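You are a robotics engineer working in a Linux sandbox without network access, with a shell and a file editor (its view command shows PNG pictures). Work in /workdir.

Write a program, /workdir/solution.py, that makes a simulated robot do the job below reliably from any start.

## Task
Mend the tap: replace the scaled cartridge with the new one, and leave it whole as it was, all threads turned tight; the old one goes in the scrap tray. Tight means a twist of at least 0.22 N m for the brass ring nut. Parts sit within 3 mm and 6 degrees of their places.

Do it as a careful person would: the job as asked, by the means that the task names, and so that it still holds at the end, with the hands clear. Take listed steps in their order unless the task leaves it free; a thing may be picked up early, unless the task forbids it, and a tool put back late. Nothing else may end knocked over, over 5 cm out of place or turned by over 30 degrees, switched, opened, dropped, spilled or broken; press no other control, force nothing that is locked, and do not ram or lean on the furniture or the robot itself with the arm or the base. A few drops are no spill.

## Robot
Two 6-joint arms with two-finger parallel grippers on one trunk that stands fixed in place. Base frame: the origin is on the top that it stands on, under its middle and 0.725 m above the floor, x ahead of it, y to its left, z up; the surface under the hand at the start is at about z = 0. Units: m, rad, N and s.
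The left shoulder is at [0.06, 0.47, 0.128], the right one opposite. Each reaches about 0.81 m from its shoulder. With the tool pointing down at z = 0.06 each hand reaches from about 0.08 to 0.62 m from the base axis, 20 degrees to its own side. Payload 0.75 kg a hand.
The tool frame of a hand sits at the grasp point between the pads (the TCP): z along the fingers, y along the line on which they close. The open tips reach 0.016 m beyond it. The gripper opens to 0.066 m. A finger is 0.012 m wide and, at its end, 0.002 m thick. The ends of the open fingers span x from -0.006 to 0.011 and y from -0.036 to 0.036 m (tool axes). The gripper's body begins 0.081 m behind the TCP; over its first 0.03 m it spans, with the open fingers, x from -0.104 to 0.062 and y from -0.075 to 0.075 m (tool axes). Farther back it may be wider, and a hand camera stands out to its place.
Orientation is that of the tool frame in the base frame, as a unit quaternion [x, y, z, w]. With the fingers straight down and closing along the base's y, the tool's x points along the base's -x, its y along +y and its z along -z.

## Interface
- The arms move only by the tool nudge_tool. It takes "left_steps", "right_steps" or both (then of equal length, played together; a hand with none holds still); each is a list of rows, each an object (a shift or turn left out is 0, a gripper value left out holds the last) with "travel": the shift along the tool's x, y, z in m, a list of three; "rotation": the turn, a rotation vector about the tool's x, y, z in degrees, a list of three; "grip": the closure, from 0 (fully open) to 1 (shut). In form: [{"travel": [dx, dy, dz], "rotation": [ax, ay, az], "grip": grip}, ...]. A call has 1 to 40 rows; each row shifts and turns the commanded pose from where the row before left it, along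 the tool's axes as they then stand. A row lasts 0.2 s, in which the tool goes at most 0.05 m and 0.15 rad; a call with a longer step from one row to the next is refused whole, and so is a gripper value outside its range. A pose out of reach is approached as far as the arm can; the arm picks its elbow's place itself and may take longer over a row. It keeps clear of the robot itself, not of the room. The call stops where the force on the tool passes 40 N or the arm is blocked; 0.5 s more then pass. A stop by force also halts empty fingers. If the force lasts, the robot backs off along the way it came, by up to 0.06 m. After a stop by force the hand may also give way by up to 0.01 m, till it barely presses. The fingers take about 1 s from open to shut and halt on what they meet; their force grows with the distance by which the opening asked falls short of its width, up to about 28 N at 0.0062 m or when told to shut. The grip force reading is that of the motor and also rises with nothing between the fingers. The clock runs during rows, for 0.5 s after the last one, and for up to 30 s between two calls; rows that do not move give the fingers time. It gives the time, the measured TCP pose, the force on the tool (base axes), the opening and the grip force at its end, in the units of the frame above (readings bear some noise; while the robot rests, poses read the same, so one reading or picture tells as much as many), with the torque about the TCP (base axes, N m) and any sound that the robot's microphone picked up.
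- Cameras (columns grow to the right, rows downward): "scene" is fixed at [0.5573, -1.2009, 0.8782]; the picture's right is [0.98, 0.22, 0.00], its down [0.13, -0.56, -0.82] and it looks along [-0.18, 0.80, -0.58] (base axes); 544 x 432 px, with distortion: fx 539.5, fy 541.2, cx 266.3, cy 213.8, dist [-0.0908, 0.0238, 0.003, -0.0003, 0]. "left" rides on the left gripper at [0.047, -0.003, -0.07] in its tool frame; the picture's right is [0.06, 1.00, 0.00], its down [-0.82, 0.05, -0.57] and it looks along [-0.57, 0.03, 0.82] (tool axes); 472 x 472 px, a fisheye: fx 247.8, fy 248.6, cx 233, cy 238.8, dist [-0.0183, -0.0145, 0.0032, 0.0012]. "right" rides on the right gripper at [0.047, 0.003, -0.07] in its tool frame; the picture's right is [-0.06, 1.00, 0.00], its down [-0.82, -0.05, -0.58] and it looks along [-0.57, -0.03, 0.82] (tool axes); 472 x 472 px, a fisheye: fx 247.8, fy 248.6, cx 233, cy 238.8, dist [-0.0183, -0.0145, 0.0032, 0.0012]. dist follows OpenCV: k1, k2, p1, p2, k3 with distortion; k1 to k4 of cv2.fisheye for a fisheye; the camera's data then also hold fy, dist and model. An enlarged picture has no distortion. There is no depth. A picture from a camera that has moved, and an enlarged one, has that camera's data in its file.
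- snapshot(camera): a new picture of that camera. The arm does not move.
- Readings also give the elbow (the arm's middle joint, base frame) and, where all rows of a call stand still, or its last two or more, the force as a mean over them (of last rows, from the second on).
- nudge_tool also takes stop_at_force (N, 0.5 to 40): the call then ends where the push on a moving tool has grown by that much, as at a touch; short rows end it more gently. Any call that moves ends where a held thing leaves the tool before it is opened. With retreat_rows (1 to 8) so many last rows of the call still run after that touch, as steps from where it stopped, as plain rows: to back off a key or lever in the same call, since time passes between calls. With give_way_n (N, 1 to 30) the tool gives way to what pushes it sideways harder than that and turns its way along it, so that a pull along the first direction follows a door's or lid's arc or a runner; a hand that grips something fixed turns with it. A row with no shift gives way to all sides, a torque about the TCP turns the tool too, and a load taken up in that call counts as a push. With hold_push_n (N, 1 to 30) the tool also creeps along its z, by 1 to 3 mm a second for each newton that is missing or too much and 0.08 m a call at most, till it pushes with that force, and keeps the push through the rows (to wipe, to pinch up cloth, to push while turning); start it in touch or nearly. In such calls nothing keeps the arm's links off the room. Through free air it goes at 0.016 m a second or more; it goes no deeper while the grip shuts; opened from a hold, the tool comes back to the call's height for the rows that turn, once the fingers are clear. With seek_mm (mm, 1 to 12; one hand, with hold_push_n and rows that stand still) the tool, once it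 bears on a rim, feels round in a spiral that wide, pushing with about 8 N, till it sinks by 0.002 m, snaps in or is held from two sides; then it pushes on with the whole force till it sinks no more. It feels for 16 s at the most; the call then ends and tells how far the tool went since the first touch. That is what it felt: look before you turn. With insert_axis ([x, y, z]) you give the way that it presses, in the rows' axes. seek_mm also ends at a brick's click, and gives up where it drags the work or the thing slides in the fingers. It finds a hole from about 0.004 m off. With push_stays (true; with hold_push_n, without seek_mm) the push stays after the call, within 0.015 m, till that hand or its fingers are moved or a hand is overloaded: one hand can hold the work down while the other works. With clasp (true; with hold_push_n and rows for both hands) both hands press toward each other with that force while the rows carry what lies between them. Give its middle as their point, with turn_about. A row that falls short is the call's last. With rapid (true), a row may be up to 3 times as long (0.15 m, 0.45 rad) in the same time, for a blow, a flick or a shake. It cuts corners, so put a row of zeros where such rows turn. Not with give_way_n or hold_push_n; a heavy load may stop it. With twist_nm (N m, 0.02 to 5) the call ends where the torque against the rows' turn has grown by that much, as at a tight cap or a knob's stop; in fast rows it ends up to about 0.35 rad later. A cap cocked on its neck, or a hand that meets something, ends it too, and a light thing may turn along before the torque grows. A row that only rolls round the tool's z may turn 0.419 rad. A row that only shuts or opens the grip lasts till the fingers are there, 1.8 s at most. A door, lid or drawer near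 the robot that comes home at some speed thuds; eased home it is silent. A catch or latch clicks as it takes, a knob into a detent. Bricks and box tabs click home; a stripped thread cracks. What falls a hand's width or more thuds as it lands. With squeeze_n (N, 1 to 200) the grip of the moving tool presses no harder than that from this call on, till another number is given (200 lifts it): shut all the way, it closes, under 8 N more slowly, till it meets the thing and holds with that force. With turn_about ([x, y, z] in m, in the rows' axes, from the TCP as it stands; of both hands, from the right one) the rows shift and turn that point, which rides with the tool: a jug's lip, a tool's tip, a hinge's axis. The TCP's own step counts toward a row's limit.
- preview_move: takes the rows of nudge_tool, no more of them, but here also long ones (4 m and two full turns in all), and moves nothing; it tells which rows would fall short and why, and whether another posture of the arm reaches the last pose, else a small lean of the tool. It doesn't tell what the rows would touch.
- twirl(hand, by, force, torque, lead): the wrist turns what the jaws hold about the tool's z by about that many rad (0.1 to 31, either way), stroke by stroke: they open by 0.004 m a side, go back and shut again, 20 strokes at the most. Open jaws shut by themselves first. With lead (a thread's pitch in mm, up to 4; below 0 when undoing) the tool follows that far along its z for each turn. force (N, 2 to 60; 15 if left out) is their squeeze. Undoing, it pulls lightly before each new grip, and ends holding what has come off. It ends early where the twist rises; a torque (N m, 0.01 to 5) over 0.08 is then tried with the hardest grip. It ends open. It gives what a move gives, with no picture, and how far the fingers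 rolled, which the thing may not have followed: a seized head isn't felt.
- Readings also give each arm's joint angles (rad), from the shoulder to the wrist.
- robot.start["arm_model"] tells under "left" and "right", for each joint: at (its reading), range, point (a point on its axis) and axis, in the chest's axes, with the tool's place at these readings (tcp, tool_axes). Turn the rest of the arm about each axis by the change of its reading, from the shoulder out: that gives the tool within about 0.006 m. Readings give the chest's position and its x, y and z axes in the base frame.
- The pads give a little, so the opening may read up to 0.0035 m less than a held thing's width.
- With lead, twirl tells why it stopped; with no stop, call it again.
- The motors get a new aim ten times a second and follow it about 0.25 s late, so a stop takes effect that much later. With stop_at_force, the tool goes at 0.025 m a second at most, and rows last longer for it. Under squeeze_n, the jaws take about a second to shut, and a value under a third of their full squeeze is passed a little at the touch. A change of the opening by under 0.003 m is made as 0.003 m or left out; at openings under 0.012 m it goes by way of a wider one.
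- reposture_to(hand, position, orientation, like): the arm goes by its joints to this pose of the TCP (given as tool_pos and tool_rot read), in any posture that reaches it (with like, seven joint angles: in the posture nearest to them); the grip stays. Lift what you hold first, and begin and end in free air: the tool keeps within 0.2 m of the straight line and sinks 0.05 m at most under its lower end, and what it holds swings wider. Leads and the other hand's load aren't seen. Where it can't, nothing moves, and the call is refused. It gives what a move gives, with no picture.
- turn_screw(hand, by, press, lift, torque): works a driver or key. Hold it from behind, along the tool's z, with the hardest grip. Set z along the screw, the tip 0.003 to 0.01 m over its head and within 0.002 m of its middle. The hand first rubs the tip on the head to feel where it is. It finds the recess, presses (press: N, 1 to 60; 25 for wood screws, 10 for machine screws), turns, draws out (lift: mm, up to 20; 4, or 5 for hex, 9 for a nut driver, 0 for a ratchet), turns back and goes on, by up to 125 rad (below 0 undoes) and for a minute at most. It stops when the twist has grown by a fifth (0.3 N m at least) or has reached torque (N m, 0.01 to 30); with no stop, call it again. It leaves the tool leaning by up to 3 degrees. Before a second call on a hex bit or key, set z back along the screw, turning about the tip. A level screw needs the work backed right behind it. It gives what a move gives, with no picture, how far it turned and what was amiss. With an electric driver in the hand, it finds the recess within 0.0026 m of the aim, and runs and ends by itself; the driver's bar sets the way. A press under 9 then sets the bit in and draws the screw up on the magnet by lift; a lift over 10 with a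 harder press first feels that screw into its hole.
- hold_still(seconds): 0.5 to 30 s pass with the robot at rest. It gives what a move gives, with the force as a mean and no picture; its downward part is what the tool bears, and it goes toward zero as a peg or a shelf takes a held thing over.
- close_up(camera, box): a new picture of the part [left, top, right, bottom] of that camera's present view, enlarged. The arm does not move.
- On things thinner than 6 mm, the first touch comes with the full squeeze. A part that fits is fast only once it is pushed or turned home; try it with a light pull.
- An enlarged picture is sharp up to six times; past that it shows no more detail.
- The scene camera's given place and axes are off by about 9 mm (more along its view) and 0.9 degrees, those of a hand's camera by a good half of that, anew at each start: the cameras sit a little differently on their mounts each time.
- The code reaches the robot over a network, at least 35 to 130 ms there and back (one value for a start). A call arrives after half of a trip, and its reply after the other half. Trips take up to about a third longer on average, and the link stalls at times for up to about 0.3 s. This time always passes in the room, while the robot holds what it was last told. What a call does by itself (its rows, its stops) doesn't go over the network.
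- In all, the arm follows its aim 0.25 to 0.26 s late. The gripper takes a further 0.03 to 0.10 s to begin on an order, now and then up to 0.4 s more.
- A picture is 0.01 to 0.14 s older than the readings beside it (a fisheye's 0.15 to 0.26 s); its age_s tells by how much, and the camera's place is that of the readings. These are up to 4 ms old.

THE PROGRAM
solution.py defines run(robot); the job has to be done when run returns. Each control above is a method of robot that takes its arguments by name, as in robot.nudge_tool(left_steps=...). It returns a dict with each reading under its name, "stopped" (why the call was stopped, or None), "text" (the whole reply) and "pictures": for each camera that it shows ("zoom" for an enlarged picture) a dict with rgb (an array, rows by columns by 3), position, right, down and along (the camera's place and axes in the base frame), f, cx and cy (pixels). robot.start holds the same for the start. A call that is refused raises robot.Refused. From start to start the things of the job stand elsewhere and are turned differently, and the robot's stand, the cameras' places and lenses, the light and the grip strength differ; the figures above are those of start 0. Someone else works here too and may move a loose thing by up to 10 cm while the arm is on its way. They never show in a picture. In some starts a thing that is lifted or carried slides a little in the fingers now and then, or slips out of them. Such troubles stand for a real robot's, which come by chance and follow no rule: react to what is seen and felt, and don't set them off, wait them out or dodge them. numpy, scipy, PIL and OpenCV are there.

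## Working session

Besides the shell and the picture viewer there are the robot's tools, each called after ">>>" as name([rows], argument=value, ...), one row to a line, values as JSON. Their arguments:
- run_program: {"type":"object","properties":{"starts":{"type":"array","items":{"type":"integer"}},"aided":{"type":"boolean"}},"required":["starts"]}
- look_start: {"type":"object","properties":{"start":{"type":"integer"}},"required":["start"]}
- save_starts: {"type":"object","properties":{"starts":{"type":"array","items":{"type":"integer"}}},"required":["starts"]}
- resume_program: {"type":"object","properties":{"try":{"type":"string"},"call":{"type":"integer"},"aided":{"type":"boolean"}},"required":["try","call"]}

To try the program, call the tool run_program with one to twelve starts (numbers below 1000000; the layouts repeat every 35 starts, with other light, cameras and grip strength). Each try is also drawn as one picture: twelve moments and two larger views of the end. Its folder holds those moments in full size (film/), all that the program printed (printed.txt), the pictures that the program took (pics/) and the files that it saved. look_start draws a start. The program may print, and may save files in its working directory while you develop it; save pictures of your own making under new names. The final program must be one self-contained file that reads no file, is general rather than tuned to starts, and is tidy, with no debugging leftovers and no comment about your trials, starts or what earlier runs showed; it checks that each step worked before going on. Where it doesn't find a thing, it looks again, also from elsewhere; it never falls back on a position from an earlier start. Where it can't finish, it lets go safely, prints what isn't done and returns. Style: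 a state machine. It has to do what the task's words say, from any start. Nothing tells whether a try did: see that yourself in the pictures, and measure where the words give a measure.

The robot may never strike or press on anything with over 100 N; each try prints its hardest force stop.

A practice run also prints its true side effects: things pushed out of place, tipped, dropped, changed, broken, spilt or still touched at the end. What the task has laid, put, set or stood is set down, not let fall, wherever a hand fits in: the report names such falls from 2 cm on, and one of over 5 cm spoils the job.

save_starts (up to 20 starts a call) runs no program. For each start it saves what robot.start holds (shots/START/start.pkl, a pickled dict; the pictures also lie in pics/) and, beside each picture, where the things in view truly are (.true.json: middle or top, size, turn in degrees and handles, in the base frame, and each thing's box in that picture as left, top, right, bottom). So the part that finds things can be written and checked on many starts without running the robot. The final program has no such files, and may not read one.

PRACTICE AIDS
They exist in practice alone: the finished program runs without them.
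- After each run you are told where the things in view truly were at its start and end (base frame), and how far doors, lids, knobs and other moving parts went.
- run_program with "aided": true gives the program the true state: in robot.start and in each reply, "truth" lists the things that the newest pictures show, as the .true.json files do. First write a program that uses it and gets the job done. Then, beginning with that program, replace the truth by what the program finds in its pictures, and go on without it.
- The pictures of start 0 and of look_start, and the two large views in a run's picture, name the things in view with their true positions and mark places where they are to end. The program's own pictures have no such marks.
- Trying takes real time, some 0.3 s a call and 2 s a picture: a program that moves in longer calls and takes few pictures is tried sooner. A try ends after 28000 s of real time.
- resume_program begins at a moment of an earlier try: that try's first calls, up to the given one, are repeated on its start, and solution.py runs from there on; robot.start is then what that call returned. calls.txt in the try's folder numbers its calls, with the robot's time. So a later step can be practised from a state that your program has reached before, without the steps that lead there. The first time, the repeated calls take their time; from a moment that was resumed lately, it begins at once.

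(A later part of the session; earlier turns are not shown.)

```bash
cd /workdir && cat src/p5_job.py dev/spy.py; cat dev/sub.py tools/sm
```

```text
# ---------------------------------------------------------------- handling parts

class Hand:
    """Takes, carries and puts parts, and checks that it has them."""

    def __init__(self, arm, scene):
        self.arm, self.scene = arm, scene

    # --- taking

    def grasps(self, part, frame):
        """Poses of the tool that take the part where it stands, each with a cost."""
        arm, place = self.arm, apply(frame, part.hold * UP)
        if part is LEVER:
            yaws = [(yaw_of(frame) + half + turn, half + abs(turn)) for half in (0, np.pi) for turn in (0, 0.6, -0.6)]
        else:
            yaws = [(arm.bearing(place) + turn, abs(turn)) for turn in np.arange(-2.4, 2.5, 0.3)]
        for yaw, cost in yaws:
            for lean in np.arange(0.0, 0.91, 0.15):
                goal = pose(down(yaw, lean), place) @ pose(place=-PAD)
                at_tap = raised(self.scene.tap, part.seat) @ inv(frame) @ goal
                if (arm.reaches(raised(goal, 0.04)) and abs(arm.roll(goal)) < ROLL
                        and (part is not LEVER or abs(arm.roll(at_tap)) < ROLL - 0.2)):
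                    yield goal, 0.1 * cost + lean

    def best_grasp(self, part, frame, opening):
        points = self.scene.obstacles(part)
        rated = [(cost + 200 * max(0.012 - clearance(goal, opening, points), 0), goal)
                 for goal, cost in self.grasps(part, frame)]
        if not rated:
            raise Trouble(f"the {part.name} is out of reach")
        return min(rated, key=lambda pair: pair[0])[1]

    def close_on(self, part, frame, goal):
        """From right above the goal, come down to it and shut the fingers on the part."""
        arm = self.arm
        arm.descend(raised(goal, part.height - part.hold + 0.011), fine=0.004)
        arm.trim(goal, within=0.0015)
        if not arm.descend(raised(goal, 0.0005), fine=0.0015) and arm.height() > goal[2, 3] + 0.003:
            raise Trouble(f"the fingers met something over the {part.name}")
        arm.open_to(0.0)
        if abs(arm.gap - part.width) > 0.0025:
            raise Trouble(f"the fingers did not get the {part.name}")
        arm.part, arm.grasp = part, inv(arm.tool()) @ frame
        arm.grasp[1, 3] = 0.0

    def take_on_tap(self, part, foot, yaw, lean=0.0, pad=PAD):
        """Shut the fingers on a part of the tap whose foot is at this height."""
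        arm, scene = self.arm, self.scene

        def goal():
            return pose(down(yaw, lean), apply(scene.tap, (foot + part.hold) * UP)) @ pose(place=-pad)

        arm.open_to(OPEN)
        arm.travel(raised(goal(), 0.055))
        scene.check_tap()
        self.close_on(part, raised(scene.tap, foot), goal())

    def draw_off(self, limit):
        """Pull the gripped part off the tap. False if it stays there."""
        arm, part = self.arm, self.arm.part
        if not arm.pull(part.rim - part.seat + 0.006, limit):
            self.check()
            arm.ease()
            return False
        self.scene.fitted.discard(part)
        arm.move(arm.within_reach(at_height(arm.tool(), TRAVEL)), 0.008)
        self.check()
        return True

    def pull_off(self, part, yaw, lean=0.0):
        self.take_on_tap(part, part.seat, yaw, lean)
        if not self.draw_off(35):
            raise Trouble(f"the {part.name} did not come off")

    def pick_up(self, part):
        """Take up a loose part."""
        arm, scene = self.arm, self.scene
        guess, opening = scene.loose[part], min(part.width + 0.03, OPEN)
        goal = self.best_grasp(part, guess, opening)
        arm.open_to(OPEN)
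        arm.travel(raised(goal, 0.055))
        frame = scene.locate(part, guess)
        if frame is None:
            scene.search(part)
            raise Trouble(f"the {part.name} was not where it had been")
        scene.loose[part] = frame
        if part is LEVER and abs(wrap(yaw_of(frame) - yaw_of(guess))) > 0.15:
            raise Trouble(f"the {part.name} has been turned")
        arm.open_to(opening)
        self.close_on(part, frame, pose(place=frame[:3, 3] - guess[:3, 3]) @ goal)
        del scene.loose[part]
        arm.move(raised(arm.tool(), 0.04), 0.008)
        self.check()

    # --- holding

    def holds(self):
        return self.arm.part is not None and self.arm.gap > 0.45 * self.arm.part.width

    def check(self):
        """Make sure that the part is still held, and see how it lies. True if the fingers have it squarely."""
        arm, part = self.arm, self.arm.part
        if not self.holds():
            raise Trouble(f"the {part.name} has left the fingers")
        seen = self.scene.in_hand()
        if seen is None:
            return False
        arm.grasp, pads = seen, apply(inv(seen), PAD)
        return abs(arm.gap - part.width) < 0.002 and norm(pads[:2]) < 0.005 and pads[2] < part.height + 0.004

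    def foot(self):
        return (self.arm.tool() @ self.arm.grasp)[:3, 3]

    def standing(self, place):
        """The pose of the tool that stands the held part upright on the place."""
        tool = inv(self.arm.grasp)
        return pose(turned(self.arm.bearing(place) - yaw_of(tool)), place) @ tool

    # --- putting

    def let_go(self):
        """Open the fingers and draw them up clear."""
        arm = self.arm
        arm.ease()
        arm.open_to(min(arm.gap + 0.03, OPEN))
        arm.part = None
        arm.move(arm.within_reach(at_height(arm.tool(), min(arm.height() + 0.06, 0.3))), 0.012)
        arm.open_to(OPEN)

    def set_down(self, place):
        """Lower the held part until it stands on the place, let go, and see that it stands there."""
        arm, scene, part = self.arm, self.scene, self.arm.part
        arm.travel(raised(self.standing(place), 0.075))
        self.check()
        goal = self.standing(place)
        for _ in range(8):
            if not arm.reaches(raised(goal, 0.04)):
                goal = pose(about(-0.06 * goal[:3, 1]), place) @ pose(place=-place) @ goal
        arm.move(arm.within_reach(raised(goal, 0.07)))
        arm.descend(raised(goal, -0.02), arm.grasp[:3, 3], coarse=0.005)
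        foot = self.foot()
        if foot[2] > place[2] + 0.012 or not self.holds():
            scene.avoid(place)
            raise Trouble(f"the {part.name} could not be set down")
        guess = pose(turned(yaw_of(arm.tool() @ arm.grasp)), [*foot[:2], place[2]])
        scene.loose[part] = guess
        self.let_go()
        frame = scene.locate(part, guess)
        if frame is None:
            scene.search(part)
        else:
            scene.loose[part] = frame

    def park(self):
        if self.arm.part is not None:
            self.set_down(self.scene.free_spot())

    def put_on_tap(self):
        """Lower the held part into its place in the tap and let go."""
        arm, scene, part = self.arm, self.scene, self.arm.part

        def seated():
            if part is LEVER:
                return raised(scene.tap, part.seat) @ inv(arm.grasp)
            return self.standing(apply(scene.tap, part.seat * UP))

        clear = (part.rim if part is NEW else LEVER.rim) + 0.025 - part.seat
        arm.travel(raised(seated(), clear))
        if not self.check():
            self.park()
            raise Trouble(f"the {part.name} lay badly in the fingers")
        scene.check_tap()
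        goal, tip, arm.snapped = seated(), arm.grasp[:3, 3], False
        arm.move(raised(goal, clear - 0.005), 0.005)
        poised = raised(goal, part.rim - part.seat + 0.003)
        if arm.descend(poised, tip, fine=0.0015):
            arm.trim(poised, tip, 0.0005)
            arm.descend(raised(poised, -0.009), tip, fine=0.0015, coarse=0.0015)
        if self.holds() and self.foot()[2] > max(part.rim - 0.004, part.seat + 0.002):
            arm.ease()
            arm.seek()
        borne = not arm.descend(raised(goal, -0.01), tip, part.push, 0.003, 0.003, gain=0.2)
        if part is not NEW:       # the tap now hides most of a cartridge
            self.check()
        if not (borne and self.holds()) or self.foot()[2] > part.seat + 0.006:
            raise Trouble(f"the {part.name} did not go in")
        scene.fitted.add(part)
        if part is LEVER:
            self.align_lever()
        self.let_go()

    def align_lever(self):
        """Turn the held lever on its stem until it is in line with the spout."""
        arm = self.arm
        arm.ease()
        for _ in range(3):
            askew = wrap(yaw_of(arm.tool() @ arm.grasp) - yaw_of(self.scene.tap))
            if abs(askew) > 0.025:
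                arm.spin(askew, 0.03)
                self.check()

    def press_home(self, part, gap):
        """Press on the part's top with the fingertips, until it snaps in or bears a firm push."""
        arm, top = self.arm, apply(self.scene.tap, (part.seat + part.height) * UP)
        goal = pose(down(arm.bearing(top)), top) @ pose(place=-TIP)
        arm.travel(raised(goal, 0.03))
        arm.open_to(gap)
        arm.descend(raised(goal, 0.005), TIP)
        arm.trim(goal, TIP)
        arm.descend(raised(goal, -0.004), TIP)
        push = 0.0
        while not (arm.snapped or arm.stopped) and arm.borne < 34 and push < 45:
            if abs(arm.height() - goal[2, 3]) > 0.004:
                break
            arm.push_more(3.0)
            push += 3.0
        if not arm.stopped:
            arm.push_more(-push)
        arm.move(raised(arm.tool(), 0.04), 0.008)
        arm.open_to(OPEN)


class Wrench:
    """Turns the ring nut with the fingers, stroke by stroke."""

    def __init__(self, hand):
        self.hand, self.arm, self.scene = hand, hand.arm, hand.scene
        self.foot = NUT_HOME      # the nut's height, reckoned from its turns
        self.idle = 0.0           # the twist that the wrist's own friction takes

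    def grip(self, roll):
        """Take the nut afresh with the wrist at this roll."""
        arm, tap = self.arm, self.scene.tap
        yaw = arm.bearing(tap[:, 3]) - roll
        if arm.part is None:
            return self.hand.take_on_tap(NUT, self.foot, yaw, pad=PAD * UP)
        arm.open_to(OPEN)
        arm.part = None
        goal = pose(down(yaw), apply(tap, (self.foot + NUT.hold + PAD[2]) * UP))
        arm.move(raised(arm.tool(), 0.03), 0.012)
        arm.spin(arm.joints(goal)[5] - arm.q[5], 0.35)
        self.idle = abs(arm.mean_twist())
        self.hand.close_on(NUT, raised(tap, self.foot), goal)

    def turn(self, angle, step, **options):
        """Turn the gripped nut, clockwise if the angle is above zero."""
        arm, before = self.arm, self.arm.q[5]
        arm.spin(angle, step, PITCH, **options)
        self.foot = np.clip(self.foot - PITCH * (arm.q[5] - before) / (2 * np.pi), NUT_HOME, NUT.seat)
        if not self.hand.holds() or norm(arm.miss(self.scene.tap, ORIGIN)) > 0.008:
            raise Trouble("the fingers slid off the nut")

    def undo(self):
        """Unscrew the nut and lift it off."""
        for _ in range(8):
            self.grip(STROKE / 2)
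            self.turn(-STROKE, 0.15)
            if self.foot >= NUT.seat and self.hand.draw_off(13):
                return
        raise Trouble("the nut did not come off")

    def run_down(self):
        """Screw the nut on until it is tight. False if it does not get so."""
        for _ in range(8):
            self.grip(-STROKE / 2)
            self.turn(STROKE, 0.06, twist_nm=0.18)
            if self.arm.stopped and self.pull_tight():
                return self.foot < NUT_HOME + PITCH
        return False

    def pull_tight(self):
        """With a fresh grip, turn on in small steps until the twist is well over tight."""
        arm, most = self.arm, 0.0
        self.grip(arm.roll(arm.tool()) % (np.pi / 6) - np.pi / 3 * np.sign(arm.q[5]))
        for _ in range(12):
            self.turn(0.03, 0.04)
            most = max(most, arm.mean_twist() - max(self.idle, 0.1))
            if most > 1.55 * TIGHT:
                break
        arm.spin(-most / STIFFNESS[5], 0.1)
        return most > 1.25 * TIGHT


# ---------------------------------------------------------------- the job

class Job:
    """The state machine. Each state is a method that checks its own work and names the next state.

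    A state that fails is tried again after recover(), which brings up to date where the tap and the parts are."""

    def __init__(self, robot):
        self.robot = robot
        self.arm = Arm(robot, "right")
        self.scene = Scene(self.arm)
        self.hand = Hand(self.arm, self.scene)
        self.wrench = Wrench(self.hand)

    def run(self):
        state, failures, troubled = self.make_room, Counter(), False
        while state is not None:
            try:
                if troubled:
                    self.recover()
                state, troubled = state(), False
            except (Trouble, self.robot.Refused) as trouble:
                failures[state], troubled = failures[state] + 1, True
                if failures[state] == ATTEMPTS:
                    return self.give_up(state, trouble)
        print("The tap is mended, and the scaled cartridge is in the scrap tray.")

    def back_off(self):
        """Get the hand up clear: with a free part that it holds, without one that sits in the tap."""
        arm, scene, part = self.arm, self.scene, self.arm.part
        if self.hand.holds() and part not in scene.fitted:
            if arm.pull(np.clip(TRAVEL - arm.height(), 0.0, 0.04), 25):
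                return
        if part is not None and not (self.hand.holds() and part in scene.fitted):
            scene.fitted.discard(part)
            scene.loose[part] = pose(place=[*arm.tool()[:2, 3], BOARD])
            scene.unseen.add(part)
        self.hand.let_go()

    def recover(self):
        self.back_off()
        if self.scene.grey is not None:
            self.scene.follow_tap()
            for part in list(self.scene.unseen):
                self.scene.search(part)

    def give_up(self, state, trouble):
        for step in (self.back_off, self.hand.park, self.hand.park, self.back_off):
            with suppress(Trouble, self.robot.Refused):
                step()
        print(f"Not done: the step '{state.__name__.replace('_', ' ')}' and all after it, because {trouble}.")

    # --- finding things

    def make_room(self):
        other = Arm(self.robot, "left")
        rest = pose(down(0.0), other.shoulder + [0.22, -0.02, 0.17])
        if other.tool()[1, 3] < rest[1, 3] - 0.1:
            other.move(rest)
        return self.find_the_tap

    def find_the_tap(self):
        self.scene.find_tap()
        self.scene.calibrate()
        return self.look_round

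    def look_round(self):
        self.scene.survey()
        if self.scene.tray is None:
            self.scene.find_tray()
        if NEW not in self.scene.loose:
            self.scene.search(NEW)
        return self.take_lever_off

    # --- taking the tap apart

    def bearing(self):
        return self.arm.bearing(self.scene.tap[:, 3])

    def take_lever_off(self):
        if LEVER in self.scene.fitted:
            self.hand.pull_off(LEVER, yaw_of(self.scene.tap))
        self.hand.park()
        return self.take_dome_off

    def take_dome_off(self):
        if DOME in self.scene.fitted:
            self.hand.pull_off(DOME, self.bearing())
        self.hand.park()
        return self.take_nut_off

    def take_nut_off(self):
        if NUT in self.scene.fitted:
            self.wrench.undo()
        self.hand.park()
        return self.scrap_old_cartridge

    def scrap_old_cartridge(self):
        hand, scene = self.hand, self.scene
        if scene.tray is None:
            scene.find_tray()
        if OLD in scene.fitted:
            lean = np.pi - tilt(hand.best_grasp(OLD, scene.tray, 0.02))
            hand.pull_off(OLD, self.bearing(), lean)
        elif OLD in scene.loose:
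            hand.pick_up(OLD)
        tray, scene.tray = scene.tray, None
        hand.set_down(tray[:3, 3])
        if not (OLD in scene.loose and scene.in_tray(scene.loose[OLD])):
            raise Trouble("the scaled cartridge is not in the tray")
        scene.tray = tray
        return self.put_new_cartridge_in

    # --- putting it together

    def fit(self, part):
        """Put the part in its place unless it is there, and see it there."""
        scene = self.scene
        if part in scene.loose:
            self.hand.pick_up(part)
        if part not in scene.fitted:
            self.hand.put_on_tap()
        frame = scene.on_tap(part)
        if frame is None:
            scene.fitted.discard(part)
            scene.unseen.add(part)
            raise Trouble(f"the {part.name} is not seen in its place")
        return frame

    def snap_on(self, part, gap):
        self.hand.press_home(part, gap)
        if not self.arm.snapped:
            self.hand.pull_off(part, yaw_of(self.scene.tap))
            raise Trouble(f"the {part.name} did not snap in")

    def put_new_cartridge_in(self):
        self.fit(NEW)
        return self.screw_nut_on

    def screw_nut_on(self):
        self.fit(NUT)
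        if not self.wrench.run_down():
            self.wrench.undo()
            raise Trouble("the nut did not come tight at the end of its thread")
        self.hand.let_go()
        self.scene.check_tap()
        return self.put_dome_on

    def put_dome_on(self):
        self.fit(DOME)
        self.snap_on(DOME, 0.03)
        self.fit(DOME)
        return self.put_lever_on

    def put_lever_on(self):
        self.align_lever(np.radians(3))
        self.snap_on(LEVER, 0.0)
        self.align_lever(np.radians(4.5))
        return self.draw_back

    def align_lever(self, within):
        yaw = yaw_of(self.fit(LEVER))
        if abs(wrap(yaw - yaw_of(self.scene.tap))) > within:
            self.hand.pull_off(LEVER, yaw)
            raise Trouble("the lever was not in line with the spout")

    def draw_back(self):
        self.arm.travel(self.scene.over_tap(0.0, [-0.05, 0.0, 0.28]))


def run(robot):
    Job(robot).run()


# ================= dev harness (not part of the final program)
import pickle, time, traceback
np.set_printoptions(precision=1, suppress=True, linewidth=200)
_LOG = open('log.txt', 'w'); _S = dict(n=0, truth={}, last=None, views=[], job=None, t=0, free=[])
def log(*a): _LOG.write(f"{_S['n']} " + ' '.join(str(x) for x in a) + '\n'); _LOG.flush()
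class Spy:
    def __init__(s, robot): s.r = robot; s.start = robot.start; s.Refused = robot.Refused; s.note(robot.start); _S['first'] = dict(_S['truth'])
    def note(s, r):
        _S['now'] = {t['name']: t for t in r.get('truth') or [] if 'centre' in t}; _S['truth'].update(_S['now'])
    def __getattr__(s, name):
        def f(**kw):
            _S['n'] += 1; r = _S['last'] = getattr(s.r, name)(**kw)
            _S.setdefault('trace', []).append(dict(n=_S['n'], name=name, fn=[f.name for f in traceback.extract_stack()[-7:-1]], kw=kw, r={k: v for k, v in r.items() if k not in ('pictures', 'text', 'truth')}, truth=r.get('truth') if r.get('pictures') else None, tap=_S['job'] and _S['job'].scene.tap))
            if r.get('pictures'): s.note(r); _S['pic'] = list(r['pictures'].values())[0]
            if r['stopped']: log('STOP', r['stopped'][:130].replace('; the commanded pose is now the measured one', ''))
            if r.get('heard'): log('HEARD', r['heard'], 'fz', r['right_ft_force'][2])
            return r
        return f
def _true(part):
    t = _S['now'].get(part.name); 
    if t is None or 'W' not in _S: return None
    return apply(_S['W'], t['centre']), t['yaw'], t.get('tilt', 0), t['size']
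def _err(part, F):
    t = _true(part)
    if t is None: return ''
    loc = lambda p: apply(inv(_S['job'].scene.tap), p) * 1000
    if F is None: return f'TRUE at {loc(t[0])} tilt {t[2]}'
    return f"err {(apply(F, [-.027 * (part is LEVER), 0, part.height / 2]) - t[0]) * 1000} tilt {np.degrees(tilt(F)):.0f}/{t[2]}"
def _hook(cls, name, after):
    f = getattr(cls, name)
    def g(self, *a, **k):
        r = f(self, *a, **k); after(self, r, *a, **k); return r
    g.__name__ = name; setattr(cls, name, g)
def _keep(kind, part, guess, res=None):
    a = _S['job'].arm; p = dict(_S['pic']); p['rgb'] = cv2.imencode('.png', p['rgb'])[1]
    _S['views'].append(dict(kind=kind, n=_S['n'], part=part and part.name, guess=guess, res=res, pic=p, tool=a.tool(), mount=a.mount, gap=a.gap, tap=_S['job'].scene.tap, grey=_S['job'].scene.grey, true=part and _true(part), W=_S.get('W'), now=_S['now']))
_refine = refine
def refine(*a, **k):
    r = _refine(*a, **k); _S.setdefault('sh', []).append(round(float(r[1]), 2)); return r
def _sh(): return _S.pop('sh', '')
def _cal(self, r):
    a = self.arm; d = _S['first'].get('chrome dome')
    if d: _S['W'] = self.tap @ inv(pose(turned(np.radians(d['yaw'] + 90)), [*d['centre'][:2], 0]))
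    _S['tap0'] = self.tap
    log('calib', self.tap[:2, 3] * 1000, round(np.degrees(yaw_of(self.tap)) - 90, 1), 'lift', round(a.lift * 1000, 1), np.degrees(a.offsets[1:]), (a.mount - a.told_mount)[:3, 3] * 1000)
def _loc(self, r, part, guess, *a, **k):
    _keep('locate', part, guess, r); log('locate', part.name, None if r is None else apply(inv(self.tap), r[:3, 3]) * 1000, '' if r is None or part is not LEVER else 'yaw %.1f' % np.degrees(wrap(yaw_of(r) - yaw_of(self.tap))), _sh(), _err(part, r))
def _inh(self, r):
    part, grasp = self.arm.part, self.arm.grasp
    _keep('hand', part, grasp, r); log('hand', part.name, None if r is None else f"{r[:3, 3] * 1000} d {(r - grasp)[:3, 3] * 1000} {np.degrees(rotvec(r[:3, :3] @ grasp[:3, :3].T))}", _sh(), self.arm.gap, _err(part, None if r is None else self.arm.tool() @ r))
_fp = fit_plate
def fit_plate(*a):
    r = _fp(*a); _S['marks'] = np.r_[on_each_side(r[1][0]), on_each_side(plate_outline(a[0], r[0])[0])]; return r
def _tap(self, r, guess, reaches):
    d = inv(_S['tap0']) @ self.tap; t = _S['now'].get('mixer tap body'); e = ''
    if t and 'W' in _S: e = 'err %s' % ((apply(self.tap, [-.0313, 0, .06]) - apply(_S['W'], t['centre']))[:2] * 1000)
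    if not r or min(_S['marks']) < 18: _keep('tap', None, None)
    log('tap', r, _S['marks'], d[:2, 3] * 1000, round(np.degrees(yaw_of(d)), 1), e)
def _tray(self, r, view, *a):
    t = _S['truth'].get('scrap tray'); _keep('tray', None, None)
    if r: log('tray', apply(inv(self.tap), self.tray[:3, 3])[:2] * 1000, '' if not (t and 'W' in _S) else (self.tray[:3, 3] - apply(_S['W'], t['centre']))[:2] * 1000)
def _desc(self, r, goal, tip=PAD, *a, **k):
    h = _S['job'].hand
    if not r: log(' touch', 'tip', apply(inv(_S['job'].scene.tap) @ self.tool(), tip) * 1000, 'fz', self.borne)
def _rd(self, r, reply):
    if self.side == 'right' and _S.get('trace'): _S['trace'][-1].update(tool=self.tool(), q=self.q)
_hook(Arm, 'read', _rd)
_steer = Arm.steer
def _st(self, goal, rise, *a, **k):
    z = self.height(); _steer(self, goal, rise, *a, **k)
    if abs(rise) > .0025 and (self.height() - z) / rise > .85: _S['free'].append((np.sign(rise), self.borne))
Arm.steer = _st
_hook(Scene, 'calibrate', _cal); _hook(Scene, 'locate', _loc); _hook(Scene, 'in_hand', _inh); _hook(Scene, 'fit_tap', _tap); _hook(Scene, 'spot_tray', _tray); _hook(Arm, 'descend', _desc)
_hook(Arm, 'seek', lambda self, r: log(' SEEK ->', apply(inv(_S['job'].scene.tap), _S['job'].hand.foot()) * 1000))
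_hook(Arm, 'mean_twist', lambda self, r: _S.setdefault('tw', []).append(f'{np.degrees(self.q[5]):.0f}:{r * 100:.0f}'))
_hook(Wrench, 'pull_tight', lambda self, r: log('TIGHT', r, 'foot', round(self.foot * 1000, 1), 'grip', _S['last'].get('right_grasp_force'), 'gap', self.arm.gap, *_S.pop('tw')[-9:]))
_hook(Scene, 'in_tray', lambda self, r, f: log('in_tray', r))
_pull = Arm.pull
def _pl(self, *a):
    n = _S['n']; r = _pull(self, *a); F = np.array([d['r']['right_ft_force'] for d in _S['trace'][n:]] or [[0, 0, 0]])
    log(' pull', self.part and self.part.name, r, 'fz', F[:, 2].min(), 'side', round(norm(F[:, :2], axis=1).max())); return r
Arm.pull = _pl
_init = Trouble.__init__
def _tr(self, *a): log('TROUBLE', *a, 'gap', _S['job'] and _S['job'].arm.gap); _init(self, *a)
Trouble.__init__ = _tr
def run(robot):
    job = _S['job'] = Job(Spy(robot)); t = time.process_time()
    try: job.run()
    finally:
        f = np.array(_S['free'] or [(0, 0)]); d = f[f[:, 0] < 0, 1]
        log('end cpu', round(time.process_time() - t), 'drag', np.percentile(d, [10, 50, 90]) if len(d) else '')
        pickle.dump(_S['views'], open('views.pkl', 'wb')); pickle.dump((_S['trace'], _S.get('W')), open('trace.pkl', 'wb'))
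import os; os.chdir('/workdir')
def sub(f,a,b,n=1):
    f={1:'src/p1_base.py',2:'src/p2_arm.py',3:'src/p3_parts.py',4:'src/p4_scene.py',5:'src/p5_job.py'}.get(f,f)
    s=open(f).read(); assert s.count(a)>=1,(f,a); open(f,'w').write(s.replace(a,b) if n==0 else s.replace(a,b,n))
def between(f,a,b,new):
    f={1:'src/p1_base.py',2:'src/p2_arm.py',3:'src/p3_parts.py',4:'src/p4_scene.py',5:'src/p5_job.py'}.get(f,f)
    s=open(f).read(); i=s.index(a); j=s.index(b,i); open(f,'w').write(s[:i]+new+s[j:])
#!/bin/bash
# sm RUN [lines]: troubles of each start
for d in /workdir/runs/$1_start*; do s=${d##*start}; echo "== $s $(grep -h TIGHT $d/log.txt | awk '{printf "%s grip %s %s; ",$3,$7,$NF}')"; /workdir/tools/lg $1 $s 100 | grep -E "TROUBLE|SEEK|hand.*None" | head -${2:-6}; done
```

```bash
cd /workdir && tools/mk
```

```text
(no output)
```

>>> run_program(starts=[27,29,30,31,32,33,34,0,1,2,3,9], aided=true)

```text
start 27: the program ran to its end; ended at 1135 s after 833 calls; force stops 0; side effects: none; picture: runs/025_start27/film.png
truly, at the start (base frame, m): mixer tap body middle [0.191, -0.034, 0.06], turned -93.0 degrees; new cartridge middle [0.318, 0.092, 0.044], turned 128.0 degrees; chrome dome middle [0.222, -0.036, 0.109], turned -93.0 degrees; tap lever middle [0.195, -0.034, 0.133], turned -93.0 degrees; scrap tray top [0.182, 0.169, 0.016], turned -117.0 degrees; plumbing board middle [0.281, -0.013, 0.006], turned -85.0 degrees; scrap tray middle [0.182, 0.169, 0.025], turned -117.0 degrees; tap leaflet middle [0.579, -0.078, 0.133], turned -90.0 degrees
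truly, at the end (base frame, m): mixer tap body middle [0.191, -0.035, 0.06], turned -93.0 degrees; new cartridge middle [0.356, 0.062, 0.029], turned 75.0 degrees; brass ring nut middle [0.253, -0.286, 0.019], turned 100.0 degrees; chrome dome middle [0.303, -0.188, 0.024], turned -114.0 degrees; tap lever middle [0.189, -0.219, 0.024], turned -29.0 degrees; scaled cartridge middle [0.183, 0.168, 0.048], turned -89.0 degrees; scrap tray top [0.182, 0.168, 0.016], turned -117.0 degrees; tap leaflet middle [0.579, -0.078, 0.133], turned -90.0 degrees; plumbing board middle [0.281, -0.013, 0.006], turned -85.0 degrees; scrap tray middle [0.182, 0.168, 0.025], turned -117.0 degrees
Not done: the step 'put new cartridge in' and all after it, because the new cartridge was not found.

start 29: the program ran to its end; ended at 1132 s after 738 calls; force stops 0; side effects: none; picture: runs/025_start29/film.png
truly, at the start (base frame, m): mixer tap body middle [0.272, -0.204, 0.06], turned -43.0 degrees; new cartridge middle [0.356, -0.01, 0.044], turned 38.0 degrees; chrome dome middle [0.293, -0.181, 0.109], turned -43.0 degrees; tap lever middle [0.275, -0.201, 0.133], turned -43.0 degrees; scrap tray top [0.256, 0.073, 0.016], turned -89.0 degrees; plumbing board middle [0.312, -0.175, 0.006], turned -89.0 degrees; tap leaflet middle [0.6, -0.167, 0.133], turned -90.0 degrees
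truly, at the end (base frame, m): mixer tap body middle [0.271, -0.204, 0.06], turned -43.0 degrees; new cartridge middle [0.293, -0.181, 0.105], turned 31.0 degrees; chrome dome middle [0.293, -0.181, 0.109], turned -46.0 degrees; tap lever middle [0.275, -0.201, 0.133], turned -43.0 degrees; scaled cartridge middle [0.257, 0.069, 0.048], turned -28.0 degrees; scrap tray top [0.256, 0.073, 0.016], turned -89.0 degrees; plumbing board middle [0.312, -0.175, 0.006], turned -89.0 degrees; tap leaflet middle [0.6, -0.167, 0.133], turned -90.0 degrees; scrap tray middle [0.256, 0.073, 0.025], turned -89.0 degrees
The tap is mended, and the scaled cartridge is in the scrap tray.

start 30: the program ran to its end; ended at 1105 s after 738 calls; force stops 0; side effects: none; picture: runs/025_start30/film.png
truly, at the start (base frame, m): mixer tap body middle [0.356, -0.297, 0.06], turned -23.0 degrees; new cartridge middle [0.278, -0.084, 0.044], turned 122.0 degrees; chrome dome middle [0.368, -0.268, 0.109], turned -23.0 degrees; tap lever middle [0.358, -0.293, 0.133], turned -23.0 degrees; scrap tray top [0.142, -0.124, 0.016], turned -48.0 degrees; utility room door lever middle [0.416, 0.479, 0.296], turned to -0.0 degrees (shut 0.0, open 40.0); plumbing board middle [0.346, -0.276, 0.006], turned -48.0 degrees; utility room door middle [0.613, 0.69, 0.274], turned to 88.0 degrees (shut 0.0, open 100.0)
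truly, at the end (base frame, m): mixer tap body middle [0.356, -0.297, 0.06], turned -23.0 degrees; new cartridge middle [0.368, -0.268, 0.105], turned 94.0 degrees; chrome dome middle [0.368, -0.268, 0.109], turned 17.0 degrees; tap lever middle [0.357, -0.293, 0.133], turned -23.0 degrees; scaled cartridge middle [0.145, -0.128, 0.048], turned 18.0 degrees; scrap tray top [0.142, -0.124, 0.016], turned -48.0 degrees; utility room door lever middle [0.416, 0.479, 0.296], turned to -0.0 degrees (shut 0.0, open 40.0); plumbing board middle [0.346, -0.277, 0.006], turned -48.0 degrees; utility room door middle [0.613, 0.69, 0.274], turned to 88.0 degrees (shut 0.0, open 100.0); scrap tray middle [0.142, -0.124, 0.025], turned -48.0 degrees; tap leaflet middle [0.567, -0.093, 0.133], turned -46.0 degrees
truly, parts that move: utility room door lever turns from 0 (shut) to 40 (open) degrees: -0 at the start, -0 to -0 on the way, -0 at the end; utility room door turns from 0 (shut) to 100 (open) degrees: 88 at the start, 88 to 88 on the way, 88 at the end
The tap is mended, and the scaled cartridge is in the scrap tray.

start 31: the program ran to its end; ended at 1088 s after 722 calls; force stops 0; side effects: none; picture: runs/025_start31/film.png
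truly, at the start (base frame, m): mixer tap body middle [0.337, -0.326, 0.06], turned -14.0 degrees; new cartridge middle [0.305, -0.133, 0.044], turned -150.0 degrees; chrome dome middle [0.344, -0.295, 0.109], turned -14.0 degrees; tap lever middle [0.338, -0.321, 0.133], turned -14.0 degrees; scrap tray top [0.13, -0.13, 0.016], turned -45.0 degrees; utility room door lever middle [0.416, 0.479, 0.296], turned to -0.0 degrees (shut 0.0, open 40.0); plumbing board middle [0.343, -0.27, 0.006], turned -45.0 degrees; utility room door middle [0.613, 0.69, 0.274], turned to 88.0 degrees (shut 0.0, open 100.0)
truly, at the end (base frame, m): mixer tap body middle [0.337, -0.326, 0.06], turned -14.0 degrees; new cartridge middle [0.344, -0.295, 0.105], turned -174.0 degrees; chrome dome middle [0.344, -0.295, 0.109], turned -14.0 degrees; tap lever middle [0.338, -0.321, 0.133], turned -14.0 degrees; scaled cartridge middle [0.135, -0.141, 0.048], turned 31.0 degrees; scrap tray top [0.13, -0.13, 0.016], turned -45.0 degrees; utility room door lever middle [0.416, 0.479, 0.296], turned to -0.0 degrees (shut 0.0, open 40.0); plumbing board middle [0.343, -0.271, 0.006], turned -45.0 degrees; utility room door middle [0.613, 0.69, 0.274], turned to 88.0 degrees (shut 0.0, open 100.0); scrap tray middle [0.13, -0.13, 0.025], turned -45.0 degrees; tap leaflet middle [0.511, -0.033, 0.133], turned -47.0 degrees
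truly, parts that move: utility room door lever turns from 0 (shut) to 40 (open) degrees: -0 at the start, -0 to -0 on the way, -0 at the end; utility room door turns from 0 (shut) to 100 (open) degrees: 88 at the start, 88 to 88 on the way, 88 at the end
The tap is mended, and the scaled cartridge is in the scrap tray.

start 32: the program ran to its end; ended at 1153 s after 758 calls; force stops 0; side effects: none; picture: runs/025_start32/film.png
truly, at the start (base frame, m): mixer tap body middle [0.266, -0.139, 0.06], turned -72.0 degrees; new cartridge middle [0.376, 0.112, 0.044], turned -120.0 degrees; chrome dome middle [0.296, -0.13, 0.109], turned -72.0 degrees; tap lever middle [0.27, -0.138, 0.133], turned -72.0 degrees; scrap tray top [0.217, 0.059, 0.016], turned -175.0 degrees; plumbing board middle [0.306, -0.07, 0.006], turned -89.0 degrees; tap leaflet middle [0.595, -0.084, 0.133], turned -92.0 degrees; scrap tray middle [0.217, 0.059, 0.025], turned -175.0 degrees
truly, at the end (base frame, m): mixer tap body middle [0.266, -0.139, 0.06], turned -72.0 degrees; new cartridge middle [0.296, -0.13, 0.105], turned -132.0 degrees; chrome dome middle [0.296, -0.13, 0.109], turned -79.0 degrees; tap lever middle [0.27, -0.138, 0.133], turned -71.0 degrees; scaled cartridge middle [0.218, 0.055, 0.048], turned -53.0 degrees; scrap tray top [0.217, 0.059, 0.016], turned -175.0 degrees; plumbing board middle [0.306, -0.07, 0.006], turned -89.0 degrees; scrap tray middle [0.217, 0.059, 0.025], turned -175.0 degrees; tap leaflet middle [0.595, -0.084, 0.133], turned -92.0 degrees
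The tap is mended, and the scaled cartridge is in the scrap tray.

start 33: the program ran to its end; ended at 1185 s after 775 calls; force stops 0; side effects: none; picture: runs/025_start33/film.png
truly, at the start (base frame, m): mixer tap body middle [0.364, -0.348, 0.06], turned -66.0 degrees; new cartridge middle [0.304, -0.085, 0.044], turned 74.0 degrees; chrome dome middle [0.393, -0.335, 0.109], turned -66.0 degrees; tap lever middle [0.368, -0.346, 0.133], turned -66.0 degrees; scrap tray top [0.122, -0.113, 0.016], turned -44.0 degrees; utility room door lever middle [0.416, 0.479, 0.296], turned to -0.0 degrees (shut 0.0, open 40.0); plumbing board middle [0.335, -0.252, 0.006], turned -44.0 degrees; utility room door middle [0.613, 0.69, 0.274], turned to 88.0 degrees (shut 0.0, open 100.0); tap leaflet middle [0.533, -0.071, 0.133], turned -45.0 degrees
truly, at the end (base frame, m): mixer tap body middle [0.363, -0.348, 0.06], turned -66.0 degrees; new cartridge middle [0.391, -0.335, 0.105], turned 37.0 degrees; chrome dome middle [0.392, -0.335, 0.109], turned -65.0 degrees; tap lever middle [0.367, -0.346, 0.133], turned -66.0 degrees; scaled cartridge middle [0.123, -0.116, 0.048], turned -6.0 degrees; scrap tray top [0.121, -0.112, 0.016], turned -44.0 degrees; utility room door lever middle [0.416, 0.479, 0.296], turned to -0.0 degrees (shut 0.0, open 40.0); plumbing board middle [0.335, -0.252, 0.006], turned -44.0 degrees; utility room door middle [0.613, 0.69, 0.274], turned to 88.0 degrees (shut 0.0, open 100.0); tap leaflet middle [0.533, -0.071, 0.133], turned -45.0 degrees; scrap tray middle [0.121, -0.112, 0.025], turned -44.0 degrees
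truly, parts that move: utility room door lever turns from 0 (shut) to 40 (open) degrees: -0 at the start, -0 to -0 on the way, -0 at the end; utility room door turns from 0 (shut) to 100 (open) degrees: 88 at the start, 88 to 88 on the way, 88 at the end
The tap is mended, and the scaled cartridge is in the scrap tray.

start 34: the program ran to its end; ended at 1172 s after 747 calls; force stops 0; side effects: none; picture: runs/025_start34/film.png
truly, at the start (base frame, m): mixer tap body middle [0.261, -0.147, 0.06], turned -116.0 degrees; new cartridge middle [0.354, 0.043, 0.044], turned -168.0 degrees; chrome dome middle [0.289, -0.161, 0.109], turned -116.0 degrees; tap lever middle [0.265, -0.149, 0.133], turned -116.0 degrees; scrap tray top [0.236, 0.108, 0.016], turned -20.0 degrees; plumbing board middle [0.302, -0.053, 0.006], turned -87.0 degrees; tap leaflet middle [0.597, -0.028, 0.133], turned -92.0 degrees; scrap tray middle [0.236, 0.108, 0.025], turned -20.0 degrees
truly, at the end (base frame, m): mixer tap body middle [0.26, -0.148, 0.06], turned -116.0 degrees; new cartridge middle [0.288, -0.162, 0.105], turned -175.0 degrees; chrome dome middle [0.289, -0.162, 0.109], turned -114.0 degrees; tap lever middle [0.264, -0.15, 0.133], turned -115.0 degrees; scaled cartridge middle [0.242, 0.105, 0.048], turned -96.0 degrees; scrap tray top [0.236, 0.107, 0.016], turned -20.0 degrees; plumbing board middle [0.302, -0.053, 0.006], turned -87.0 degrees; scrap tray middle [0.236, 0.107, 0.025], turned -20.0 degrees; tap leaflet middle [0.597, -0.028, 0.133], turned -92.0 degrees
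The tap is mended, and the scaled cartridge is in the scrap tray.

start 0: the program ran to its end; ended at 1169 s after 795 calls; force stops 0; side effects: none; picture: runs/025_start0/film.png
truly, at the start (base frame, m): mixer tap body middle [0.397, -0.315, 0.06], turned -90.0 degrees; new cartridge middle [0.294, -0.113, 0.044], turned 10.0 degrees; chrome dome middle [0.429, -0.316, 0.109], turned -90.0 degrees; tap lever middle [0.402, -0.315, 0.133], turned -90.0 degrees; scrap tray top [0.122, -0.102, 0.016], turned -46.0 degrees; utility room door lever middle [0.416, 0.479, 0.296], turned to -0.0 degrees (shut 0.0, open 40.0); plumbing board middle [0.331, -0.248, 0.006], turned -46.0 degrees; utility room door middle [0.613, 0.69, 0.274], turned to 88.0 degrees (shut 0.0, open 100.0); scrap tray middle [0.122, -0.102, 0.025], turned -46.0 degrees; tap leaflet middle [0.541, -0.052, 0.133], turned -45.0 degrees
truly, at the end (base frame, m): mixer tap body middle [0.397, -0.315, 0.06], turned -90.0 degrees; new cartridge middle [0.428, -0.316, 0.105], turned -34.0 degrees; chrome dome middle [0.428, -0.316, 0.109], turned -89.0 degrees; tap lever middle [0.401, -0.316, 0.133], turned -90.0 degrees; scaled cartridge middle [0.127, -0.101, 0.048], turned -33.0 degrees; scrap tray top [0.122, -0.102, 0.016], turned -46.0 degrees; utility room door lever middle [0.416, 0.479, 0.296], turned to -0.0 degrees (shut 0.0, open 40.0); plumbing board middle [0.331, -0.248, 0.006], turned -46.0 degrees; utility room door middle [0.613, 0.69, 0.274], turned to 88.0 degrees (shut 0.0, open 100.0); tap leaflet middle [0.541, -0.052, 0.133], turned -45.0 degrees; scrap tray middle [0.122, -0.102, 0.025], turned -46.0 degrees
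truly, parts that move: utility room door lever turns from 0 (shut) to 40 (open) degrees: -0 at the start, -0 to -0 on the way, -0 at the end; utility room door turns from 0 (shut) to 100 (open) degrees: 88 at the start, 88 to 88 on the way, 88 at the end
The tap is mended, and the scaled cartridge is in the scrap tray.

start 1: the program ran to its end; ended at 1081 s after 709 calls; force stops 0; side effects: none; picture: runs/025_start1/film.png
truly, at the start (base frame, m): mixer tap body middle [0.293, -0.267, 0.06], turned -36.0 degrees; new cartridge middle [0.23, -0.156, 0.044], turned 83.0 degrees; chrome dome middle [0.311, -0.241, 0.109], turned -36.0 degrees; tap lever middle [0.295, -0.263, 0.133], turned -36.0 degrees; scrap tray top [0.092, -0.119, 0.016], turned -45.0 degrees; utility room door lever middle [0.416, 0.479, 0.296], turned to -0.0 degrees (shut 0.0, open 40.0); utility room door middle [0.613, 0.69, 0.274], turned to 88.0 degrees (shut 0.0, open 100.0); plumbing board middle [0.306, -0.259, 0.006], turned -45.0 degrees
truly, at the end (base frame, m): mixer tap body middle [0.292, -0.267, 0.06], turned -36.0 degrees; chrome dome middle [0.311, -0.241, 0.109], turned -33.0 degrees; tap lever middle [0.295, -0.263, 0.133], turned -36.0 degrees; scaled cartridge middle [0.091, -0.132, 0.048], turned 5.0 degrees; scrap tray top [0.092, -0.119, 0.016], turned -45.0 degrees; utility room door lever middle [0.416, 0.479, 0.296], turned to -0.0 degrees (shut 0.0, open 40.0); plumbing board middle [0.305, -0.259, 0.006], turned -45.0 degrees; scrap tray middle [0.092, -0.119, 0.025], turned -45.0 degrees; utility room door middle [0.613, 0.69, 0.274], turned to 88.0 degrees (shut 0.0, open 100.0); tap leaflet middle [0.462, -0.026,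 0.133], turned -47.0 degrees
truly, parts that move: utility room door lever turns from 0 (shut) to 40 (open) degrees: -0 at the start, -0 to -0 on the way, -0 at the end; utility room door turns from 0 (shut) to 100 (open) degrees: 88 at the start, 88 to 88 on the way, 88 at the end
The tap is mended, and the scaled cartridge is in the scrap tray.

start 2: the program ran to its end; ended at 1184 s after 769 calls; force stops 0; side effects: none; picture: runs/025_start2/film.png
truly, at the start (base frame, m): mixer tap body middle [0.255, -0.222, 0.06], turned -92.0 degrees; new cartridge middle [0.365, 0.022, 0.044], turned -145.0 degrees; chrome dome middle [0.286, -0.223, 0.109], turned -92.0 degrees; tap lever middle [0.259, -0.222, 0.133], turned -92.0 degrees; scrap tray top [0.238, 0.063, 0.016], turned -87.0 degrees; plumbing board middle [0.301, -0.184, 0.006], turned -87.0 degrees; tap leaflet middle [0.587, -0.138, 0.133], turned -89.0 degrees
truly, at the end (base frame, m): mixer tap body middle [0.254, -0.222, 0.06], turned -92.0 degrees; new cartridge middle [0.286, -0.223, 0.105], turned -156.0 degrees; chrome dome middle [0.286, -0.223, 0.109], turned -87.0 degrees; tap lever middle [0.259, -0.223, 0.133], turned -91.0 degrees; scaled cartridge middle [0.249, 0.06, 0.048], turned -72.0 degrees; scrap tray top [0.238, 0.063, 0.016], turned -87.0 degrees; plumbing board middle [0.3, -0.184, 0.006], turned -87.0 degrees; tap leaflet middle [0.587, -0.138, 0.133], turned -89.0 degrees; scrap tray middle [0.238, 0.063, 0.025], turned -87.0 degrees
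The tap is mended, and the scaled cartridge is in the scrap tray.

start 3: the program ran to its end; ended at 1114 s after 728 calls; force stops 0; side effects: none; picture: runs/025_start3/film.png
truly, at the start (base frame, m): mixer tap body middle [0.333, -0.293, 0.06], turned -31.0 degrees; new cartridge middle [0.239, -0.12, 0.044], turned 62.0 degrees; chrome dome middle [0.349, -0.265, 0.109], turned -31.0 degrees; tap lever middle [0.335, -0.289, 0.133], turned -31.0 degrees; scrap tray top [0.127, -0.18, 0.016], turned -40.0 degrees; utility room door lever middle [0.416, 0.479, 0.296], turned to -0.0 degrees (shut 0.0, open 40.0); utility room door middle [0.613, 0.69, 0.274], turned to 88.0 degrees (shut 0.0, open 100.0); plumbing board middle [0.35, -0.303, 0.006], turned -40.0 degrees; scrap tray middle [0.127, -0.18, 0.025], turned -40.0 degrees
truly, at the end (base frame, m): mixer tap body middle [0.332, -0.293, 0.06], turned -31.0 degrees; chrome dome middle [0.349, -0.266, 0.109], turned -33.0 degrees; tap lever middle [0.335, -0.289, 0.133], turned -31.0 degrees; scaled cartridge middle [0.132, -0.186, 0.048], turned 12.0 degrees; scrap tray top [0.127, -0.181, 0.016], turned -40.0 degrees; utility room door lever middle [0.416, 0.479, 0.296], turned to -0.0 degrees (shut 0.0, open 40.0); plumbing board middle [0.35, -0.304, 0.006], turned -40.0 degrees; scrap tray middle [0.127, -0.181, 0.025], turned -40.0 degrees; utility room door middle [0.613, 0.69, 0.274], turned to 88.0 degrees (shut 0.0, open 100.0); tap leaflet middle [0.534, -0.048, 0.133], turned -44.0 degrees
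truly, parts that move: utility room door lever turns from 0 (shut) to 40 (open) degrees: -0 at the start, -0 to -0 on the way, -0 at the end; utility room door turns from 0 (shut) to 100 (open) degrees: 88 at the start, 88 to 88 on the way, 88 at the end
The tap is mended, and the scaled cartridge is in the scrap tray.

start 9: the program ran to its end; ended at 1135 s after 745 calls; force stops 0; side effects: none; picture: runs/025_start9/film.png
truly, at the start (base frame, m): mixer tap body middle [0.253, -0.25, 0.06], turned -103.0 degrees; new cartridge middle [0.297, -0.114, 0.044], turned -52.0 degrees; chrome dome middle [0.284, -0.257, 0.109], turned -103.0 degrees; tap lever middle [0.258, -0.251, 0.133], turned -103.0 degrees; scrap tray top [0.261, 0.066, 0.016], turned -88.0 degrees; plumbing board middle [0.32, -0.182, 0.006], turned -88.0 degrees; tap leaflet middle [0.595, -0.15, 0.133], turned -90.0 degrees
truly, at the end (base frame, m): mixer tap body middle [0.253, -0.25, 0.06], turned -103.0 degrees; new cartridge middle [0.284, -0.257, 0.105], turned -64.0 degrees; chrome dome middle [0.284, -0.257, 0.109], turned -97.0 degrees; tap lever middle [0.257, -0.251, 0.133], turned -103.0 degrees; scaled cartridge middle [0.261, 0.06, 0.048], turned -77.0 degrees; scrap tray top [0.261, 0.066, 0.016], turned -88.0 degrees; plumbing board middle [0.32, -0.182, 0.006], turned -88.0 degrees; tap leaflet middle [0.595, -0.15, 0.133], turned -90.0 degrees; scrap tray middle [0.261, 0.066, 0.025], turned -88.0 degrees
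The tap is mended, and the scaled cartridge is in the scrap tray.
```

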